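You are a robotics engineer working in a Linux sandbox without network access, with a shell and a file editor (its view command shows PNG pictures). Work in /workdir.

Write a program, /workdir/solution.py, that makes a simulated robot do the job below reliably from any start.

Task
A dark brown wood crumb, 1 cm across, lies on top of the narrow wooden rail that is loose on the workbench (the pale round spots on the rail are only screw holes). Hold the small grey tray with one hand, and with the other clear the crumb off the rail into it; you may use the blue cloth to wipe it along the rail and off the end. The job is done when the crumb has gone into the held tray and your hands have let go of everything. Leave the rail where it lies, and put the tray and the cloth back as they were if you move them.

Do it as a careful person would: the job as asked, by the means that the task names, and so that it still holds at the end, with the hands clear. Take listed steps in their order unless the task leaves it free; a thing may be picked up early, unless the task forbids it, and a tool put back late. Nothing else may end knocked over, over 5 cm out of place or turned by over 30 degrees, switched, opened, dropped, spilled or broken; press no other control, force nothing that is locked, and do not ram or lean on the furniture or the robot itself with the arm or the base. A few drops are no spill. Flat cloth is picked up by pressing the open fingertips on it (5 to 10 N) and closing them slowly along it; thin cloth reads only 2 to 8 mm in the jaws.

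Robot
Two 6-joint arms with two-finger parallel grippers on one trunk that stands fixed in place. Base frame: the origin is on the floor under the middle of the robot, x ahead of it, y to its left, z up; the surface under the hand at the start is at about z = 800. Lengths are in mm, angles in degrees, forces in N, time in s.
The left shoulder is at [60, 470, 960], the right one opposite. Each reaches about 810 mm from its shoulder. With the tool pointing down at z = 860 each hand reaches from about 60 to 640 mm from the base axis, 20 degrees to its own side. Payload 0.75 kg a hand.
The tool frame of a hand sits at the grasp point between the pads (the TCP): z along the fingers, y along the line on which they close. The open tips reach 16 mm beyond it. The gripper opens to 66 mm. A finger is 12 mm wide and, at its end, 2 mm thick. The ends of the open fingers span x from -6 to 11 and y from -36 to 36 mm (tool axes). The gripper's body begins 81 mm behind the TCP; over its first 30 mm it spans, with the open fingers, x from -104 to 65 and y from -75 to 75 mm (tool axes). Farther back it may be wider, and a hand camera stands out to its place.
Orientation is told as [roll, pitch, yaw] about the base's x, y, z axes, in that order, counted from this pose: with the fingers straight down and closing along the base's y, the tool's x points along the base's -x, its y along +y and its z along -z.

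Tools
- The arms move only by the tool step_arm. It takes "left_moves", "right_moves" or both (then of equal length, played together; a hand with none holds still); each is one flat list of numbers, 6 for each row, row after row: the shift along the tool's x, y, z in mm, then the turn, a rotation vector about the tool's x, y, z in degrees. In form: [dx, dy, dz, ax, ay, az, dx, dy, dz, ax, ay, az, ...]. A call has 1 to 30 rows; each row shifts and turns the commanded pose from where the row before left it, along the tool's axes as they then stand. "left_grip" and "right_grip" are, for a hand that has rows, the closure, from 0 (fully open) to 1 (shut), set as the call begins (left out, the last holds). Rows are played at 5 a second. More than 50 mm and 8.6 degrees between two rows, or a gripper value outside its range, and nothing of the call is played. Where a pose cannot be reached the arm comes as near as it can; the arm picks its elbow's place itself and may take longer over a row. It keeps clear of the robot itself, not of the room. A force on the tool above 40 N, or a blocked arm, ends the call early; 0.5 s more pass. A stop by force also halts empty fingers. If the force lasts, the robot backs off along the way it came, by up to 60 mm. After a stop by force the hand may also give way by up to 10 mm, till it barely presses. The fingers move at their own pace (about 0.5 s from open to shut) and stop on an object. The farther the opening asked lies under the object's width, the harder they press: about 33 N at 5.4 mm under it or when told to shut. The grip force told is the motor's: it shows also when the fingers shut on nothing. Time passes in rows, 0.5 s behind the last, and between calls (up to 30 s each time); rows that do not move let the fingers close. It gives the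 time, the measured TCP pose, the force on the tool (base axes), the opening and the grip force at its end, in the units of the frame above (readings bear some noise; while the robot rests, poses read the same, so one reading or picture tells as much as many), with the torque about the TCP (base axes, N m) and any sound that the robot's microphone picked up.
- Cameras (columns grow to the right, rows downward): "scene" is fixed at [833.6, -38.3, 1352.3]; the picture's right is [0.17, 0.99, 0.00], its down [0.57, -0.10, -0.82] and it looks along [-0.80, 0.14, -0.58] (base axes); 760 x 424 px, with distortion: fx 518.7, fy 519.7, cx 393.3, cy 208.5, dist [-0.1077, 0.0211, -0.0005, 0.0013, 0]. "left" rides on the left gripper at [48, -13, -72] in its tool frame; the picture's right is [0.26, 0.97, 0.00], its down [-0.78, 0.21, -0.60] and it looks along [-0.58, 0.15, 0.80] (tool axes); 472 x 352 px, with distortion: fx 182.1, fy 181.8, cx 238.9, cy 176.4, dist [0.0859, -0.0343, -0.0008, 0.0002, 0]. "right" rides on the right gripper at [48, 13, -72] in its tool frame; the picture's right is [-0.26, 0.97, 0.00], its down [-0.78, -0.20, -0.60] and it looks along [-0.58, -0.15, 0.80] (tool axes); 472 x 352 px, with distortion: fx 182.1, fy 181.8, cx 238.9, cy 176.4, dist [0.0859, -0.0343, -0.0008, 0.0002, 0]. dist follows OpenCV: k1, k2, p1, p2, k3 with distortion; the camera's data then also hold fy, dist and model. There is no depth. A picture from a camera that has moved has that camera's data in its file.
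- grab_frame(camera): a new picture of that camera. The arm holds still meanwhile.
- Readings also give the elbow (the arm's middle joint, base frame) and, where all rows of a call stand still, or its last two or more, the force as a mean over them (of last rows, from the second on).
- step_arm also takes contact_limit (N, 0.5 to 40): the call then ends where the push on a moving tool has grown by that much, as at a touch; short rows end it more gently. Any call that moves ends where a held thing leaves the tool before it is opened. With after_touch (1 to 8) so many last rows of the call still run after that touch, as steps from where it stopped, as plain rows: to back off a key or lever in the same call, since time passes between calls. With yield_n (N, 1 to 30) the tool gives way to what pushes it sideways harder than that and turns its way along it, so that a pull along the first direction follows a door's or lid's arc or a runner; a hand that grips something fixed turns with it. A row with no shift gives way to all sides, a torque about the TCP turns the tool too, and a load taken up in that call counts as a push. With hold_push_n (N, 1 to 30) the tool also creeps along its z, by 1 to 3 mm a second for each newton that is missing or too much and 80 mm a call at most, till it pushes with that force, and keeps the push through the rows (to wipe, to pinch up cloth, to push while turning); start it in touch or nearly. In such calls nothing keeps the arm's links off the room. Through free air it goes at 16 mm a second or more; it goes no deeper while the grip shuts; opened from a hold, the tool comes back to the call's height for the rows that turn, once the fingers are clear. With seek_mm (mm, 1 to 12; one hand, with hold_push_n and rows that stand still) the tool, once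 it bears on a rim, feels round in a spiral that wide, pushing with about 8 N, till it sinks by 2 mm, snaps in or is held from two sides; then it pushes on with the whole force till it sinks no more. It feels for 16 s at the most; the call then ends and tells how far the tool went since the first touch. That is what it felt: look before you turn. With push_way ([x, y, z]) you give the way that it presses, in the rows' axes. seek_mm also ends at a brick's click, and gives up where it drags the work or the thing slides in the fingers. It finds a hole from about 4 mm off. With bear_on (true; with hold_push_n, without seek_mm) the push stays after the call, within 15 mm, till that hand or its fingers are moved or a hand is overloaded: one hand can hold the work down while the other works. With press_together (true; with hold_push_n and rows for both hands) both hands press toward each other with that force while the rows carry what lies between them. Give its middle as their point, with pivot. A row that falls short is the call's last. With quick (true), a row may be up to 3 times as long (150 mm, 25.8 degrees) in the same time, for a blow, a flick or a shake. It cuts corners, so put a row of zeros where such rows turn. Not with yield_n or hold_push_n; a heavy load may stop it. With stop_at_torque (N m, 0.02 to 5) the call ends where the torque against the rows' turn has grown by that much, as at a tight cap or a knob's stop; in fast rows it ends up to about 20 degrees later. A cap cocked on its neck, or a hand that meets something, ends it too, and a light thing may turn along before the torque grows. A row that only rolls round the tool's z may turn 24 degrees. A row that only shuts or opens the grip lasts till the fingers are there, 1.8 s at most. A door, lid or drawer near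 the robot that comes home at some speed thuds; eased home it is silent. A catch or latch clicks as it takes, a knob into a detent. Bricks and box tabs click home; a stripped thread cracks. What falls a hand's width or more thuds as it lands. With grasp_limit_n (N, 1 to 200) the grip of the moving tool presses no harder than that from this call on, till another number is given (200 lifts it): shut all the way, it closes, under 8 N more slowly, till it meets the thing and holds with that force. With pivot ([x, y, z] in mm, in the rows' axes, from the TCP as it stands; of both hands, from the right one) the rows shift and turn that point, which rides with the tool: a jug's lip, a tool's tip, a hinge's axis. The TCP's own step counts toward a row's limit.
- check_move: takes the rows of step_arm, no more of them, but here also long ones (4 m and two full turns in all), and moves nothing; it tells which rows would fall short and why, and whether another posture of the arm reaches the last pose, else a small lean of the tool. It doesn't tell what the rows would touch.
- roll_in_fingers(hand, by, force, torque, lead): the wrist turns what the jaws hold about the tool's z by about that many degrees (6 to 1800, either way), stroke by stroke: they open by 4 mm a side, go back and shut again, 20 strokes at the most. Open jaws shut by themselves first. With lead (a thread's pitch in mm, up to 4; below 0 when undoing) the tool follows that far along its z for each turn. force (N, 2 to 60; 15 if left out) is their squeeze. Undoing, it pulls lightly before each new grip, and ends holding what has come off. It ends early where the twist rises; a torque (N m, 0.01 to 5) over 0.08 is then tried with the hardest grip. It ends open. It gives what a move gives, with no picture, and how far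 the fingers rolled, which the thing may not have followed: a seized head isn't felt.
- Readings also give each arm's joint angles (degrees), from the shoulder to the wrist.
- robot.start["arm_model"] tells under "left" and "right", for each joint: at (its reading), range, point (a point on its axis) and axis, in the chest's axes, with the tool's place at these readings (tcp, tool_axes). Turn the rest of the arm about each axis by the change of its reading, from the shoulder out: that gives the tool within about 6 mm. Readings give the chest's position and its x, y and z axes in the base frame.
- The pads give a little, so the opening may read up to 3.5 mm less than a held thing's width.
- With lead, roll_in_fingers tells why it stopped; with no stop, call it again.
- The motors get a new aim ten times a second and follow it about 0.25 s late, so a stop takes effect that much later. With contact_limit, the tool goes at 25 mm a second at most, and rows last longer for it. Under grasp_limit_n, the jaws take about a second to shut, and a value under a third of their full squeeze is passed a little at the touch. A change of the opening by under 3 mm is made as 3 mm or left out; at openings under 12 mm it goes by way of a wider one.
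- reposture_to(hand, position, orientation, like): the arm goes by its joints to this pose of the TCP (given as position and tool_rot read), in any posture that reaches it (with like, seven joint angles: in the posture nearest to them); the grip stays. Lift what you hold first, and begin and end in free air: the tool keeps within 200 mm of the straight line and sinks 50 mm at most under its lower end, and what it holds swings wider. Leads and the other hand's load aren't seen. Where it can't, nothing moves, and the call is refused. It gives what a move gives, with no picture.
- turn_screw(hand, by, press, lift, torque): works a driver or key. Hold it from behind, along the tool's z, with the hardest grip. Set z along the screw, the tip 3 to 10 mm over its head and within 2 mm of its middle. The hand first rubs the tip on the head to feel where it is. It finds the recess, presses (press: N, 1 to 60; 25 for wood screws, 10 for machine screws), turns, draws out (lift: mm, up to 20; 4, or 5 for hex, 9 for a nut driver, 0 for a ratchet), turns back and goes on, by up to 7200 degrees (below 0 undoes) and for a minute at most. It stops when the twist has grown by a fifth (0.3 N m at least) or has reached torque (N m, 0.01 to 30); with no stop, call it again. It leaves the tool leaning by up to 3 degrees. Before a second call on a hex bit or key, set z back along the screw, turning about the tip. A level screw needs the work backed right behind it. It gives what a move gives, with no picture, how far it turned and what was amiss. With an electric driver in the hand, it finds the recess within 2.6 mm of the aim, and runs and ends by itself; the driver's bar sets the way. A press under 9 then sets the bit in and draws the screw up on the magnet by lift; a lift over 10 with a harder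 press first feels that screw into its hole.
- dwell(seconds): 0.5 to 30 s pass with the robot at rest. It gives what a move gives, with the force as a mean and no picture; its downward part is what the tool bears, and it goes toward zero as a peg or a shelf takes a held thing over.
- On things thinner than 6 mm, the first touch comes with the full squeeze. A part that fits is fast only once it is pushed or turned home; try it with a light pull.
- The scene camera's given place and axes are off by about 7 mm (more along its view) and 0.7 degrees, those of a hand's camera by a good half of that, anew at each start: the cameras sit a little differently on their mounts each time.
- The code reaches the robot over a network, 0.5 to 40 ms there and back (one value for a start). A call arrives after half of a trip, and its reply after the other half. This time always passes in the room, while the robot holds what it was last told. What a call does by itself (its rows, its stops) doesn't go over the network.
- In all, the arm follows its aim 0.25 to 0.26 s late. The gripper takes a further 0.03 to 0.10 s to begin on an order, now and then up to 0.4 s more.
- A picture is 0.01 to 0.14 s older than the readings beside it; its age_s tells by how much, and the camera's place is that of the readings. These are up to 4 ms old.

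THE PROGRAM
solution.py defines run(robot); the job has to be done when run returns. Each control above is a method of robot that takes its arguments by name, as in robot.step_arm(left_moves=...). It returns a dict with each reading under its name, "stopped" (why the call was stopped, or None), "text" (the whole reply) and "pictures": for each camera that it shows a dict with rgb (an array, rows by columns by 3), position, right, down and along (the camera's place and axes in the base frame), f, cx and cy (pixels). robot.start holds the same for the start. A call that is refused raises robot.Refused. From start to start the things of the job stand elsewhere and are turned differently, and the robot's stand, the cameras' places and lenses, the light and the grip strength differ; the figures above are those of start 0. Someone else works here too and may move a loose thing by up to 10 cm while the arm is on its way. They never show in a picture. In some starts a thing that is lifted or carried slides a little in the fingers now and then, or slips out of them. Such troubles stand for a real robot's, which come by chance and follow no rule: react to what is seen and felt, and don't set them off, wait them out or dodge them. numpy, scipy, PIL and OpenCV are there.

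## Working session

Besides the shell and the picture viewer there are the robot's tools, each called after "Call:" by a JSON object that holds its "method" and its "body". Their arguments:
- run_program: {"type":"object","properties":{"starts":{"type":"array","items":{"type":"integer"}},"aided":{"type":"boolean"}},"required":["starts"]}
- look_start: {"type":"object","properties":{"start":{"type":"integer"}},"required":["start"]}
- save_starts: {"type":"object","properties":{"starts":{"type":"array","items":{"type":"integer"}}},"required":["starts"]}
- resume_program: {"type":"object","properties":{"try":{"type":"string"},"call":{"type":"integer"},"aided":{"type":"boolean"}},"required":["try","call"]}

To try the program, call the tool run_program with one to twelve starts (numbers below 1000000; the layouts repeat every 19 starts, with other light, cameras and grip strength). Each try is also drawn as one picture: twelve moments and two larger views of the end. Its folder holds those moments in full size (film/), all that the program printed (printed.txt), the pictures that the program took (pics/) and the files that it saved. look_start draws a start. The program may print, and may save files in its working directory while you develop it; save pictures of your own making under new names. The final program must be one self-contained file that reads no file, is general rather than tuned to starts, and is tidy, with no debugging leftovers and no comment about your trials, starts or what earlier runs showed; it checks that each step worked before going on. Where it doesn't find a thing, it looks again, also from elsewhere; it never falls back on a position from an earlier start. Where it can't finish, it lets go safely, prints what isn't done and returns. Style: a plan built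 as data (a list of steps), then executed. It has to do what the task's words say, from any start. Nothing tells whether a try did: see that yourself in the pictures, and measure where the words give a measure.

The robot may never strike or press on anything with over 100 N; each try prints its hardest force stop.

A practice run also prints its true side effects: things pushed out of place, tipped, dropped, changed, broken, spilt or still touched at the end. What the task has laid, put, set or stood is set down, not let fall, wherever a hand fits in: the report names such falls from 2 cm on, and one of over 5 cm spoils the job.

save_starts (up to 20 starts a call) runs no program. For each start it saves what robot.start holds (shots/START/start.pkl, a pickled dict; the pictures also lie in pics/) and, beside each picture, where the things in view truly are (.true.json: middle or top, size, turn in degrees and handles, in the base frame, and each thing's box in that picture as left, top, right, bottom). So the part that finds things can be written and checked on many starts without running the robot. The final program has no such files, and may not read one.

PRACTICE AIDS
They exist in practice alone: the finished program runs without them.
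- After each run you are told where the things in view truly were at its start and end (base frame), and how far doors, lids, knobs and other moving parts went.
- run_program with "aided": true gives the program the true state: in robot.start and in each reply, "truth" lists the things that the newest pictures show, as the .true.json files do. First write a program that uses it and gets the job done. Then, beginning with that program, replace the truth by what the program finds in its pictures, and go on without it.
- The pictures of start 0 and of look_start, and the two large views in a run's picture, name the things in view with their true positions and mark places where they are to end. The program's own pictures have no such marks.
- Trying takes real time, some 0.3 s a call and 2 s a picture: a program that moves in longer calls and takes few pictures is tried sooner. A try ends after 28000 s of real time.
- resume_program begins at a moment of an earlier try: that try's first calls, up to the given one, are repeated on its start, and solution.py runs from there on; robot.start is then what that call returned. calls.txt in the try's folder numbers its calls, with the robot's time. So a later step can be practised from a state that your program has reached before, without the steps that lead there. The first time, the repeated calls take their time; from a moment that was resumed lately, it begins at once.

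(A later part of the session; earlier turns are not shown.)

```bash
cd /workdir; cat build.sh; wc -l dev/*.py; ls runs | tail -20
```

```text
#!/bin/bash
cd /workdir
if [ "$1" = final ]; then cat dev/p[1-4]*.py | grep -vE '^\s*(log|keep)\(' > solution.py
else cat dev/p[0-4]*.py > solution.py; fi
python3 -m py_compile solution.py && rm -rf __pycache__ && wc -l solution.py
   10 dev/crop.py
   40 dev/env.py
   21 dev/geo.py
   31 dev/kin.py
   55 dev/lib0.py
   11 dev/mont.py
   11 dev/mp.py
   11 dev/p0_debug.py
  226 dev/p1_motion.py
  152 dev/p2_camera.py
  220 dev/p3_vision.py
  499 dev/p4_job.py
   16 dev/replay_tray.py
   17 dev/sw.py
   19 dev/t_hyst.py
   41 dev/t_pinch.py
   61 dev/t_pinch2.py
   42 dev/t_sweep.py
 1483 total
006_start4
006_start6
007_start3
007_start4
007_start6
008_start3
008_start7
009_start3
010_start0
010_start10
011_start10
011_start11
011_start13
011_start2
011_start5
011_start8
012_start11
012_start3
012_start5
012_start8
```

```bash
cd /workdir; cat dev/p0_debug.py dev/p1_motion.py dev/p2_camera.py
```

```text
import pickle
import numpy as np
np.set_printoptions(suppress=True, linewidth=220, precision=1)
def log(*a):
    with open('log.txt', 'a') as f: print(' '.join(str(x) for x in a).replace('array', '').replace('np.float64', ''), file=f)
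SHOTS = [0]
def keep(reply, side, width, tag=''):
    SHOTS[0] += 1
    pickle.dump(dict(pic=reply['pictures'][side], truth=reply.get('truth'), width=width, side=side, tag=tag), open('v%03d_%s.pkl' % (SHOTS[0], side), 'wb'))
    T = {t['name']: t for t in reply.get('truth') or []}
    log('LOOK', SHOTS[0], side, tag, *['%s %s %d %d' % (n[-4:], [int(v) for v in T[n]['centre']], T[n]['yaw'], T[n]['tilt']) for n in ('screw tray', 'bung chip') if n in T])
"""Clear a wood crumb off a rail into a tray.

The left hand takes the tray by one wall and holds it like a dustpan against the rail's end. The right
hand sweeps the crumb along the rail with one fingertip, off the end and into the tray. The tray then
goes back to its place. A crumb that misses the tray is pinched off the bench and set down in it.

Lengths are in mm and angles in degrees. A hand's position is the point between its fingertips. Each
hand steers by its own camera, so that the error in its readings drops out as it comes near.
"""
from collections import Counter, namedtuple

import cv2
import numpy as np
from scipy import ndimage
from scipy.optimize import least_squares
from scipy.spatial.transform import Rotation

UP = np.array([0.0, 0.0, 1.0])
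TIP = np.array([0.0, 0.0, 16.0])        # from the TCP to the fingertips, in tool axes
OPEN = 66.0
BENCH_Z = 800.0
TRAY = np.array([130.0, 90.0, 32.0])
TRAY_CORNER, TRAY_FLARE, TRAY_WALL = 10.0, 1.0, 2.0
RAIL = np.array([641.0, 32.0, 38.0])
CRUMB_HEIGHT = 5.0


class Setback(Exception):
    """A step did not work out."""


# ---------------------------------------------------------------- geometry

def turn(vector):
    return Rotation.from_rotvec(vector, degrees=True).as_matrix()


def turn_of(matrix):
    return Rotation.from_matrix(matrix).as_rotvec(degrees=True)


def way(heading):
    return np.array([np.cos(np.radians(heading)), np.sin(np.radians(heading)), 0.0])


def wrap(angle):
    return (angle + 180.0) % 360.0 - 180.0


def apart(a, b):
    """The level distance between two points."""
    return float(np.linalg.norm((a - b)[:2]))


def leaning(heading, lean):
    """Tool axes that point down and `lean` degrees toward `heading`, with the camera on that side."""
    s, c = np.sin(np.radians(lean)), np.cos(np.radians(lean))
    x, z = way(heading) * c + UP * s, way(heading) * s - UP * c
    return np.column_stack([x, np.cross(z, x), z])


class Pose:
    """A place and three axes. The tray's are the middle of its underside and its long side, short side and up."""

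    def __init__(self, p, R):
        self.p, self.R = np.array(p, float), np.array(R, float)

    def at(self, local):
        return self.p + np.asarray(local, float) @ self.R.T

    def local(self, point):
        return (np.asarray(point, float) - self.p) @ self.R

    def __matmul__(self, other):
        return Pose(self.at(other.p), self.R @ other.R)

    def inverse(self):
        return Pose(-self.p @ self.R, self.R.T)

    def shifted(self, by):
        return Pose(self.p + by, self.R)

    @property
    def heading(self):
        return np.degrees(np.arctan2(self.R[1, 0], self.R[0, 0]))


# ---------------------------------------------------------------- arms

class Chain:
    """Forward and inverse kinematics of one arm."""

    def __init__(self, model, chest):
        self.used = [i for i, axis in enumerate(model["axis"]) if np.linalg.norm(axis) > 0.5]
        self.q0 = np.array(model["at"], float)[self.used]
        self.range = np.array(model["range"], float)[self.used]
        self.axes = np.array(model["axis"], float)[self.used]
        self.axes /= np.linalg.norm(self.axes, axis=1)[:, None]
        self.points = np.array(model["point"], float)[self.used] + chest
        self.R0 = Rotation.from_matrix(np.array(model["tool_axes"], float).T).as_matrix()
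        self.p0 = np.array(model["tcp"], float) + chest + self.R0 @ TIP

    def forward(self, q):
        """The hand's pose and the Jacobian at the joint angles q."""
        R, t, axes, points = np.eye(3), np.zeros(3), [], []
        for axis, point, T in zip(self.axes, self.points, turn(self.axes * (q - self.q0)[:, None])):
            axes.append(R @ axis)
            points.append(R @ point + t)
            t, R = t + R @ (point - T @ point), R @ T
        p, axes = R @ self.p0 + t, np.array(axes)
        return Pose(p, R @ self.R0), np.vstack([np.radians(np.cross(axes, p - np.array(points))).T, axes.T])

    def inverse(self, goal, seed):
        q = np.array(seed, float)
        for _ in range(40):
            pose, J = self.forward(q)
            miss = np.r_[goal.p - pose.p, turn_of(goal.R @ pose.R.T)]
            if np.abs(miss).max() < 0.005:
                return q
            step = np.linalg.solve(J.T @ J + 1e-4 * np.eye(6), J.T @ miss)
            q += step * min(1.0, 15.0 / np.abs(step).max())
        return None


class Arm:
    """One arm, moved along joint paths with the dead band of each joint's friction made up for."""

    def __init__(self, robot, side):
        self.robot, self.side = robot, side
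        self.chain = Chain(robot.start["arm_model"][side], np.array(robot.start["chest position"], float))
        self.read(robot.start)
        self.aim = self.goal = self.pose
        self.before, self.offset, self.sense = self.q, np.zeros(6), np.zeros(6)

    def read(self, reply):
        side = self.side
        R = Rotation.from_euler("xyz", reply[side + "_tool_rot"], degrees=True).as_matrix() @ np.diag([-1.0, 1.0, -1.0])
        self.pose = Pose(np.array(reply[side + "_position"], float) + R @ TIP, R)
        self.width = reply[side + "_gripper_width"]
        joints = np.array(reply[side + "_joint angles"], float)[self.chain.used]
        q = self.chain.inverse(self.pose, joints)
        self.q = joints if q is None else q

    def ease(self, goal):
        """How many degrees this pose keeps from the joints' stops, a straight elbow and a straight wrist."""
        q = self.chain.inverse(goal, self.q)
        if q is None:
            return -90.0
        return min((q - self.chain.range[:, 0]).min(), (self.chain.range[:, 1] - q).min(), q[2] - 25.0, q[4] - 12.0)

    def lead(self, q):
        """How far each joint's command has to run ahead of q. The shoulder's share grows with its load."""
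        load = np.clip(q[1] / 30.0, -0.3, 1.6)
        middle = np.array([0.05, -0.05 - 0.5 * load, 0.0, 0.0, -0.1, 0.0])
        half = np.array([0.1, 1.0 + 0.25 * load, 0.22, 0.08, 0.2, 0.05])
        return middle + self.offset + half * self.sense

    def play(self, aims, **options):
        """Command these poses in turn. Returns False if the robot stopped on the way."""
        rows = []
        for aim in aims:
            shift, spin = aim.at(-TIP) - self.aim.at(-TIP), turn_of(self.aim.R.T @ aim.R)
            n = int(max(np.linalg.norm(shift) / 48.0, np.linalg.norm(spin) / 8.3)) + 1
            rows += [np.r_[(self.aim.R @ turn(spin * i / n)).T @ shift / n, spin / n] for i in range(n)]
            self.aim = aim
        for k in range(0, len(rows), 30):
            reply = self.robot.step_arm(**{self.side + "_moves": np.ravel(rows[k:k + 30]).tolist()}, **options)
            self.read(reply)
            if reply["stopped"]:
                log('STOP', self.side, reply["stopped"])
                self.aim, self.offset = self.pose, np.zeros(6)
                return False
        return True

    def follow(self, path, turn_back=True):
        aims = []
        for q in path:
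            moving = np.abs(q - self.before) > 0.06
            self.sense = np.where(moving & turn_back, np.sign(q - self.before), self.sense)
            self.before = np.where(moving, q, self.before)
            aims.append(self.chain.forward(q + self.lead(q))[0])
        if not self.play(aims):
            raise Setback("the %s hand was stopped on its way" % self.side)

    def line(self, start, goal, pace, about):
        """Joint angles on the way to `goal`. The point `about` (tool axes) goes straight, some `pace` mm a step."""
        shift, spin = goal.at(about) - start.at(about), turn_of(goal.R @ start.R.T)
        n = int(max(np.linalg.norm(shift) / pace, np.linalg.norm(spin) / min(6.0, pace / 2.5)) * 1.25) + 1
        path, q = [], self.q
        for s in np.arange(1, n + 1) / n:
            s = 0.5 * s + 0.5 * s * s * (3 - 2 * s)
            R = turn(spin * s) @ start.R
            q = self.chain.inverse(Pose(start.at(about) + shift * s - R @ about, R), q)
            if q is None or (q < self.chain.range[:, 0]).any() or (q > self.chain.range[:, 1]).any():
                raise Setback("the %s hand does not reach %s" % (self.side, goal.p.round()))
            path.append(q)
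        self.goal = goal
        return path

    def move(self, goal, pace=25.0, about=(0.0, 0.0, 0.0)):
        """Go straight to `goal` through free air, and learn from what the joints fall short."""
        path, self.before = self.line(self.pose, goal, pace, about), self.q
        self.follow(path)
        self.offset = np.clip(self.offset + 0.6 * np.clip(path[-1] - self.q, -1.0, 1.0), -2.5, 2.5)
        log('move', self.side, goal.p.round(1), 'err', (self.pose.p - goal.p).round(1), 'q', self.q.round(0), 'off', self.offset.round(1))

    def glide(self, by, pace=4.0, turn_back=True):
        """Shift the last goal, with no correction: the hand goes on bearing on what it touches."""
        self.follow(self.line(self.goal, self.goal.shifted(by), pace, np.zeros(3)), turn_back)
        log('glide', self.side, self.goal.p.round(1), 'err', (self.pose.p - self.goal.p).round(1))

    def touch_down(self, depth):
        """Sink till the hand stalls on something, `depth` mm at most, then ease off so that it rests lightly."""
        self.glide(-4.0 * UP)
        heights, stalled = [self.pose.p[2]], 0.0
        for _ in range(int(depth / 2) - 2):
            self.glide(-2.0 * UP)
            heights.append(self.pose.p[2])
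            stalled = stalled + 2.0 if heights[-2] - heights[-1] < 0.8 else 0.0
            if stalled >= 6.0 and heights[-1] > self.goal.p[2] + 3.5:
                return self.glide(UP * (stalled - 1.0), turn_back=False)
        raise Setback("the %s hand does not touch down" % self.side)

    def grip(self, width, force=200.0, wait=2):
        self.play([self.aim] * wait, **{self.side + "_grip": float(1.0 - width / OPEN), "grasp_limit_n": force})
        log('grip', self.side, width, '->', self.width)


# ---------------------------------------------------------------- pictures

def sample(image, pixels):
    grid = np.asarray(pixels, np.float32)
    shape = grid.shape[:-1]
    grid = grid.reshape(-1, shape[-1], 2)
    out = cv2.remap(np.asarray(image, np.float32), grid[..., 0], grid[..., 1], cv2.INTER_LINEAR, borderMode=cv2.BORDER_REPLICATE)
    return out.reshape(shape + image.shape[2:])


def plane_grid(centre, heading, along, across):
    """Points of a level grid: columns run along `heading`, rows across it."""
    return centre + along[None, :, None] * way(heading) + across[:, None, None] * way(heading + 90)


class View:
    """One picture with its camera's place, and its pixels sorted by colour relative to the bench."""

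    def __init__(self, picture):
        self.rgb = np.asarray(picture["rgb"], np.float32)
        self.K = np.array([[picture["f"], 0, picture["cx"]], [0, picture.get("fy", picture["f"]), picture["cy"]], [0, 0, 1.0]])
        self.dist = np.array(picture.get("dist", np.zeros(5)), float)
        self.origin = np.array(picture["position"], float)
        self.axes = Rotation.from_matrix(np.array([picture[k] for k in ("right", "down", "along")], float)).as_matrix()
        self.free = np.ones(self.rgb.shape[:2], np.uint8)
        self.sort_colours()

    def sort_colours(self):
        logs = np.log(cv2.GaussianBlur(self.rgb, (0, 0), 1.0) + 6.0)
        tones = np.dstack([logs[..., 2] - logs[..., 0], logs[..., 0] + logs[..., 2] - 2 * logs[..., 1], logs.mean(2)])
        spots = self.project(plane_grid(np.array([430.0, 0.0, BENCH_Z]), 0, np.arange(-200, 200, 5.0), np.arange(-500, 400, 5.0)))
        seen = sample(tones, spots)[self.inside(spots)]
        if len(seen) < 200:
            seen = tones[::4, ::4].reshape(-1, 3)
        seen = seen[seen[:, 2] > np.percentile(seen[:, 2], 95) - 0.6]
        seen = seen[seen[:, 0] < np.percentile(seen[:, 0], 5) + 0.35]
        self.bench_tone = np.median(seen[seen[:, 1] < np.percentile(seen[:, 1], 20) + 0.06], 0)
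        self.blue, self.red, self.light = np.moveaxis(tones - self.bench_tone, 2, 0)
        red = cv2.GaussianBlur(self.red, (0, 0), 1.0)
        self.bench = (red < 0.05) & (self.blue < 0.28) & (self.light > -0.9)
        self.brown = (red >= 0.05) & (self.blue < 0.22) & (self.light < 0.1)
        self.grey = (self.blue > 0.28) & (self.blue < 0.95) & (self.light > -0.75)

    def project(self, points):
        local = (np.asarray(points, float) - self.origin) @ self.axes.T
        depth = np.maximum(local[..., 2], 1e-3)
        x, y = local[..., 0] / depth, local[..., 1] / depth
        k1, k2, p1, p2, k3 = self.dist
        r2 = x * x + y * y
        gain = 1 + r2 * (k1 + r2 * (k2 + r2 * k3))
        u = self.K[0, 0] * (x * gain + 2 * p1 * x * y + p2 * (r2 + 2 * x * x)) + self.K[0, 2]
        v = self.K[1, 1] * (y * gain + p1 * (r2 + 2 * y * y) + 2 * p2 * x * y) + self.K[1, 2]
        return np.where((r2 < 3.2)[..., None], np.stack([u, v], -1), -1000.0)

    def slide_to(self, point, z):
        """The point at height z that is seen in the same direction as `point`."""
        ray = point - self.origin
        return self.origin + ray * (z - self.origin[2]) / ray[2]

    def inside(self, pixels):
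        h, w = self.rgb.shape[:2]
        return (pixels[..., 0] > 2) & (pixels[..., 0] < w - 3) & (pixels[..., 1] > 2) & (pixels[..., 1] < h - 3)

    def shows(self, pixels):
        return self.inside(pixels) & (sample(self.free, pixels) > 0.99)

    def edges(self, signal, pixels, normals, reach):
        """Where `signal` drops most steeply along each normal, and by how much."""
        steps = np.arange(-reach, reach + 0.01, 0.25)
        line = pixels[:, None] + normals[:, None] * steps[None, :, None]
        drop = sample(signal, line - normals[:, None]) - sample(signal, line + normals[:, None])
        best = drop.argmax(1)
        rows = np.arange(len(pixels))
        return line[rows, best], np.where((best > 0) & (best < len(steps) - 1), drop[rows, best], 0.0)


def outward_normals(pixels, ahead):
    tangents = ahead - pixels
    tangents /= np.maximum(np.linalg.norm(tangents, axis=-1, keepdims=True), 1e-9)
    return np.stack([-tangents[..., 1], tangents[..., 0]], -1)


class HandCamera:
    """A hand's camera. Its true seat on the hand is found from where the open fingertips show."""

    OUTLINE = np.array([[12.5, 9.2, -18.0], [8.4, 2.7, 0.0], [8.4, 0.0, 0.0], [-1.2, 0.0, 0.0], [-5.2, 0.0, -22.0]])
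    PARTS = ([((-1.7, 9.0), (-0.3, 3.2), 0.5), ((-11.0, 21.5), (-0.5, 21.0), -52.0)],
             [((-11.0, 22.0), (-0.5, 22.0), -52.0), ((-13.0, 31.0), (-0.5, 23.0), -60.0), ((-18.0, 34.0), (-0.5, 28.0), -88.0)])

    def __init__(self, arm):
        self.arm = arm
        first = View(arm.robot.start["pictures"][arm.side])
        self.mount_p, self.mount_R = arm.pose.local(first.origin), first.axes @ arm.pose.R
        self.shift = np.zeros(3)
        self.open_views = []
        self.place(first)

    def look(self):
        reply = self.arm.robot.grab_frame(camera=self.arm.side)
        keep(reply, self.arm.side, self.arm.width)
        return self.place(View(reply["pictures"][self.arm.side]))

    def place(self, view):
        R = view.axes.T @ self.mount_R
        view.hand = Pose(view.origin - R @ self.mount_p, R)
        view.width = self.arm.width
        if view.width > 60 and len(self.open_views) < 4:
            self.open_views.append(view)
            self.calibrate()
        view.origin = view.hand.at(self.mount_p + self.shift)
        for side in (-1, 1):
            for part in self.PARTS:
                corners = np.array([[x, side * (y + view.width / 2), z] for xs, ys, z in part for x in xs for y in ys])
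                mix = np.linspace(0, 1, 25)[:, None, None, None]
                pixels = view.project(view.hand.at((corners[:, None] * mix + corners[None] * (1 - mix)).reshape(-1, 3)))
                cv2.fillConvexPoly(view.free, cv2.convexHull(pixels[pixels[:, 0] > -999].round().astype(np.int32)), 0)
        view.free = cv2.erode(view.free, np.ones((3, 3), np.uint8))
        return view

    def outline(self, view, shift):
        points, ahead = [], []
        for side in (-1, 1):
            for i, n in ((0, 8), (2, 5), (3, 8)):
                a, b = (self.OUTLINE[i:i + 2] + [0, view.width / 2, 0]) * [1, side, 1]
                points.append(a + (b - a) * ((np.arange(n) + 0.7) / (n + 0.4))[:, None])
                ahead.append(points[-1] + (b - a) * side * 0.01)
        pixels, ahead = (view.project(view.origin + (np.vstack(P) - self.mount_p - shift[..., None, :]) @ view.hand.R.T) for P in (points, ahead))
        return pixels, outward_normals(pixels, ahead)

    def calibrate(self):
        back = self.mount_p / np.linalg.norm(self.mount_p)
        up = np.cross([0, 1, 0], back)
        across = np.arange(-11, 11.1, 1.0)
        shifts = np.stack(np.meshgrid(across, across, np.arange(-9, 9.1, 2.25)), -1).reshape(-1, 3) @ np.array([up, np.cross(back, up), back])
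        score = 0
        for view in self.open_views:
            pixels, normals = self.outline(view, shifts)
            score = score + np.clip(sample(view.light, pixels + 2 * normals) - sample(view.light, pixels - 2 * normals), -0.3, 0.5).mean(1)
        shift = shifts[score.argmax()]
        for _ in range(2):
            found = []
            for view in self.open_views:
                pixels, normals = self.outline(view, shift)
                found.append((view, normals) + view.edges(-np.exp(view.light), pixels, normals, 3.0))

            def misses(x):
                return np.concatenate([((self.outline(v, x)[0] - e) * n).sum(1)[s > 0.08] for v, n, e, s in found] + [x / 6.0])

            shift = least_squares(misses, shift, loss="soft_l1", f_scale=0.5).x
        self.shift = shift
```

```bash
cd /workdir; cat dev/p3_vision.py
```

```text
# ---------------------------------------------------------------- finding things

def tray_ring():
    """Points round the tray's rim, counter-clockwise from above, and the outward direction at each."""
    points, outward = [], []
    half = TRAY[:2] / 2 - TRAY_CORNER
    for k, corner in enumerate(((1, 1), (-1, 1), (-1, -1), (1, -1))):
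        centre = np.r_[half * corner, 0.0]
        for angle in 90 * k + np.array([20, 45, 70]):
            points.append(centre + TRAY_CORNER * way(angle))
            outward.append(way(angle))
        for run in np.arange(1.0, 2 * half[k % 2], 5.0):
            points.append(centre + TRAY_CORNER * way(90 * k + 90) + run * way(90 * k + 180))
            outward.append(way(90 * k + 90))
    return np.array(points), np.array(outward)


def fit_tray(view, guess, slack, doubt=(4.0, 1.5)):
    """Fit the tray's outline to the picture. Returns the pose and the share of the outline in view that matched.

    The guess may be off by `slack` mm sideways. Height and tilt are fitted too, since a hand's readings
    are off by some degrees; `doubt` tells how much (mm, degrees) they are expected to differ."""
    blue, red = view.rgb[..., 2], view.rgb[..., 0]
    signal = cv2.GaussianBlur(blue - np.exp(view.bench_tone[0]) * red, (0, 0), 0.8) / np.exp(view.bench_tone[2])
    signal = np.clip(np.maximum(signal, (blue - 215.0) / 80.0), 0.0, 0.3) * (view.blue < 1.0)
    ring, outward = tray_ring()
    rim, foot = ring + UP * (TRAY[2] - 0.5), ring - outward * TRAY_FLARE + UP * 1.5
    wall_seen = ((guess.local(view.origin) - rim) * (outward * TRAY[2] - UP * TRAY_FLARE)).sum(1) > 0
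    outline = np.where(wall_seen[:, None], foot, rim)
    stiffness = np.diag(np.array([slack, slack, doubt[0], doubt[1], doubt[1], slack]) ** -2.0)
    first_reach = max(slack * view.K[0, 0] / np.linalg.norm(guess.p - view.origin), 4.0)

    def moved(x):
        return Pose(guess.p + x[:3], turn(x[3:]) @ guess.R)

    x = np.zeros(6)
    for reach in np.geomspace(first_reach, 3.0, 4):
        pose = moved(x)
        pixels = view.project(pose.at(outline))
        normals = outward_normals(pixels, view.project(pose.at(outline + 0.1 * np.cross(UP, outward))))
        found, strength = view.edges(signal, pixels, normals, reach)
        shown = view.shows(pixels + 2 * normals) & view.shows(pixels - 2 * normals)
        use = shown & view.shows(found) & (strength > 0.04)
        if use.sum() < 15:
            return guess, 0.0

        def misses(x):
            """Where a wall's outside shows but lies in the shade, the edge that is found is the rim's."""
            off = ((view.project(moved(x).at([outline[use], rim[use]])) - found[use]) * normals[use]).sum(-1)
            return np.where(np.abs(off[0]) < np.abs(off[1]) + 1.0, off[0], off[1])

        for scale in (reach, reach / 2, reach / 3):
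            miss = misses(x)
            J = np.column_stack([np.clip((misses(x + step) - miss) / 0.01, -20, 20) for step in 0.01 * np.eye(6)])
            weighted = J.T / (1 + (miss / scale) ** 2) ** 2 / (0.6 * reach) ** 2
            x = x - np.linalg.solve(weighted @ J + stiffness, weighted @ miss + stiffness @ x)
    return moved(x), (np.abs(misses(x)) < 1.5).sum() / max(shown.sum(), 24)


def search_tray(view, z=BENCH_Z):
    """Search the whole bench for a grey patch of the tray's size. Returns its rough pose, or None."""
    cell = 4.0
    grid = plane_grid(np.array([0.0, 0.0, z + TRAY[2] * 0.6]), 0, np.arange(120, 760, cell), np.arange(-400, 560, cell))
    pixels = view.project(grid)
    shown = view.shows(pixels)
    grey, bench = sample(view.grey, pixels) * shown, sample(view.bench, pixels) * shown
    span = np.arange(-26, 27) * cell
    best = np.full(grey.shape, -1.0), np.zeros(grey.shape)
    for heading in range(0, 180, 6):
        spots = plane_grid(np.zeros(3), -heading, span, span)
        beyond = np.maximum(np.abs(spots[..., 0]) - TRAY[0] / 2, np.abs(spots[..., 1]) - TRAY[1] / 2)
        inner, ring = beyond < 0, (beyond > 6) & (beyond < 24)
        score = (cv2.filter2D(grey - bench, -1, inner / inner.sum(), borderType=cv2.BORDER_CONSTANT)
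                 + cv2.filter2D(0.5 * bench - 1.5 * grey, -1, ring / ring.sum(), borderType=cv2.BORDER_CONSTANT))
        best = np.maximum(best[0], score), np.where(score > best[0], heading, best[1])
    peak = np.unravel_index(best[0].argmax(), grey.shape)
    log('search_tray', round(best[0][peak], 2), grid[peak], best[1][peak])
    return Pose(np.r_[grid[peak][:2], z], turn(UP * best[1][peak])) if best[0][peak] > 0.6 else None


def locate_tray(view, guess):
    """The tray near its expected pose, else wherever the picture shows it. Returns its pose, or None."""
    fits = [fit_tray(view, guess, 10.0)]
    rough = search_tray(view, guess.p[2]) if fits[0][1] < 0.8 else None
    if rough:
        twist = wrap(2 * (rough.heading - guess.heading)) / 2
        fits.append(fit_tray(view, Pose(rough.p, turn(UP * twist) @ guess.R), 14.0, (6.0, 2.5)))
    pose, share = max(fits, key=lambda fit: fit[1])
    log('locate_tray', [round(f[1], 2) for f in fits], pose.p, round(pose.heading, 1), 'tilt', np.degrees(pose.R[:2, 2]))
    return pose if share > 0.55 and abs(pose.p[2] - guess.p[2]) < 30 else None


class Rail:
    """The rail's top: a point on its middle line (the left end, if `end_seen`) and the heading to that end."""

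    def __init__(self, end, heading, end_seen):
        self.end, self.heading, self.end_seen = end, heading, end_seen

    def at(self, back, across=0.0, up=0.0):
        return self.end - way(self.heading) * back + way(self.heading + 90) * across + UP * up

    def local(self, point):
        return -(point - self.end) @ way(self.heading), (point - self.end) @ way(self.heading + 90)


def find_rail(view):
    """The longest narrow brown strip that has bench on both sides. Returns a Rail, or None."""
    cell = 1.5
    grid = plane_grid(np.array([0.0, 0.0, BENCH_Z + RAIL[2]]), 0, np.arange(220, 700, cell), np.arange(-700, 320, cell))
    pixels = view.project(grid)
    brown = ((sample(view.brown, pixels) > 0.5) & view.shows(pixels)).astype(np.uint8)
    brown = cv2.morphologyEx(brown, cv2.MORPH_OPEN, np.ones((4, 4), np.uint8))
    brown = cv2.morphologyEx(brown, cv2.MORPH_CLOSE, np.ones((13, 5), np.uint8))
    _, labels, stats, _ = cv2.connectedComponentsWithStats(brown)
    best, rail = 0.0, None
    for label in np.flatnonzero(stats[1:, cv2.CC_STAT_AREA] * cell ** 2 > 700) + 1:
        spots = grid[labels == label]
        axis = np.linalg.eigh(np.cov(spots[:, :2].T))[1][:, 1]
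        heading = np.degrees(np.arctan2(axis[1], axis[0])) % 180
        strip = measure_strip(view, spots.mean(0), heading, np.ptp(spots @ way(heading)) / 2 + 40)
        if strip and strip[0] > best:
            best, rail = strip
    return rail


def measure_strip(view, centre, heading, half_length):
    """Straighten a brown strip and find its left end. Returns (length, Rail), or None.

    It goes by the edge that is farther from the camera, since the rail's side shows along the other."""
    along, across = np.arange(-half_length, half_length, 1.0), np.arange(-55, 55.1, 0.5)
    blur = 1.0 * (view.origin[2] - centre[2]) / view.K[0, 0]
    for _ in range(3):
        pixels = view.project(plane_grid(centre, heading, along, across))
        shown = view.shows(pixels)
        brown, bench = sample(view.brown, pixels) * shown, sample(view.bench, pixels) * shown
        flank = np.r_[np.ones(8), np.zeros(9)][:, None] / 8
        rises, falls = (cv2.filter2D(bench, -1, k) * cv2.filter2D(brown, -1, k[::-1].copy()) for k in (flank, flank[::-1].copy()))
        low, high = across[rises[:130].argmax(0)], across[90 + falls[90:].argmax(0)]
        good = (rises[:130].max(0) > 0.5) & (falls[90:].max(0) > 0.5) & (high - low > 20) & (high - low < 80)
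        if good.sum() < 20:
            return None
        middle = low + blur + RAIL[1] / 2 if (view.origin - centre) @ way(heading + 90) > 0 else high - blur - RAIL[1] / 2
        slope, offset = least_squares(lambda x: x[0] * along[good] + x[1] - middle[good], [0.0, np.median(middle[good])], loss="cauchy").x
        centre, heading = centre + way(heading + 90) * offset, heading + np.degrees(np.arctan(slope))
    core = np.abs(across) < 9
    seen = shown[core].mean(0) > 0.5
    wood = ndimage.binary_opening(seen & (brown[core].sum(0) > 0.5 * shown[core].sum(0)), np.ones(7))
    if not wood.any():
        return None
    last = np.flatnonzero(wood)[-1]
    lit = sample(view.light, pixels)[core].mean(0) > -0.7
    end_seen = last + 9 < len(along) and seen[last + 2:last + 9].all() and (lit & seen)[last + 3:last + 30].any()
    return good.sum(), Rail(centre + way(heading) * (along[last] + 0.5 - blur), heading, bool(end_seen))


def dark_spots(view, grid, cell, ground, allowed):
    """Crumb-sized spots on a level grid that are darker than the `ground` round them.

    Returns (contrast, point) pairs, the best first."""
    pixels = view.project(grid)
    shown = view.shows(pixels) & ground
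    light = sample(np.log(view.rgb.mean(2) + 6.0), pixels)
    weight = cv2.GaussianBlur(shown.astype(np.float32), (0, 0), 1.4 / cell)
    smooth = cv2.GaussianBlur(light * shown, (0, 0), 1.4 / cell) / np.maximum(weight, 1e-3)
    rows, columns = np.indices(light.shape)
    around = []
    for angle in range(0, 360, 30):
        spot = np.stack([columns, rows], -1) + way(angle)[:2] * 8.0 / cell
        around.append(np.where(sample(weight, spot) > 0.5, sample(smooth, spot), np.inf))
    count = np.isfinite(around).sum(0)
    lengthwise, streak = np.minimum(around[0], around[6]), np.maximum(around[:6], around[6:]).min(0)
    level = np.take_along_axis(np.sort(around, 0), (count // 4)[None], 0)[0]
    level = np.minimum(level, np.minimum(lengthwise, streak) + 0.03)
    contrast = np.where(allowed & (weight > 0.7) & (count >= 6) & np.isfinite(lengthwise), level - smooth, 0.0)
    peaks = np.argwhere((contrast == ndimage.maximum_filter(contrast, int(14 / cell))) & (contrast > 0.03))
    spots = []
    for r, c in sorted(peaks, key=lambda rc: -contrast[tuple(rc)])[:4]:
        near = np.hypot(rows - r, columns - c) * cell < 5.5
        mass = np.clip(smooth[r, c] + 0.6 * contrast[r, c] - smooth, 0, None) * near * shown
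        spots.append((float(contrast[r, c]), (grid * mass[..., None]).sum((0, 1)) / mass.sum()))
    return spots


def crumbs_on_rail(view, rail):
    cell = 0.7
    along, across = np.arange(-RAIL[0], 60, cell), np.arange(-30, 30, cell)
    along = along[view.inside(view.project(plane_grid(rail.end, rail.heading, along, np.zeros(1)))[0])]
    if len(along) < 40:
        return []
    grid = plane_grid(rail.at(0, 0, CRUMB_HEIGHT / 2), rail.heading, along, across)

    def within(margin):
        return (np.abs(across) < RAIL[1] / 2 - margin)[:, None] & (along < (-margin if rail.end_seen else 60))[None]

    return dark_spots(view, grid, cell, within(0.5), within(3.0) & (sample(view.blue, view.project(grid)) < 0.25))


def crumbs_on_bench(view, rail):
    cell = 1.0
    along, across = np.arange(-400, 260, cell), np.arange(-190, 190, cell)
    grid = plane_grid(rail.at(0, 0, CRUMB_HEIGHT / 2 - RAIL[2]), rail.heading, along, across)
    bench = (sample(view.bench, view.project(grid)) > 0.5).astype(np.uint8)
    ground = cv2.morphologyEx(bench, cv2.MORPH_CLOSE, cv2.getStructuringElement(cv2.MORPH_ELLIPSE, (19, 19))) > 0
    return dark_spots(view, grid, cell, ground, ground)


def crumbs_near(view, point, heading, radius):
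    cell = 0.6
    span = np.arange(-radius - 14, radius + 14, cell)
    grid = plane_grid(point, heading, span, span)
    return dark_spots(view, grid, cell, sample(view.grey, view.project(grid)) < 0.5, np.linalg.norm(grid - point, axis=-1) < radius)


def crumbs_in_tray(view, tray):
    cell = 0.8
    grid = plane_grid(UP * (TRAY_WALL + CRUMB_HEIGHT / 2), 0, np.arange(-75, 75, cell), np.arange(-55, 55, cell))
    floor = (np.abs(grid[..., :2]) < TRAY[:2] / 2).all(-1)
    return dark_spots(view, tray.at(grid), cell, floor, floor)
```

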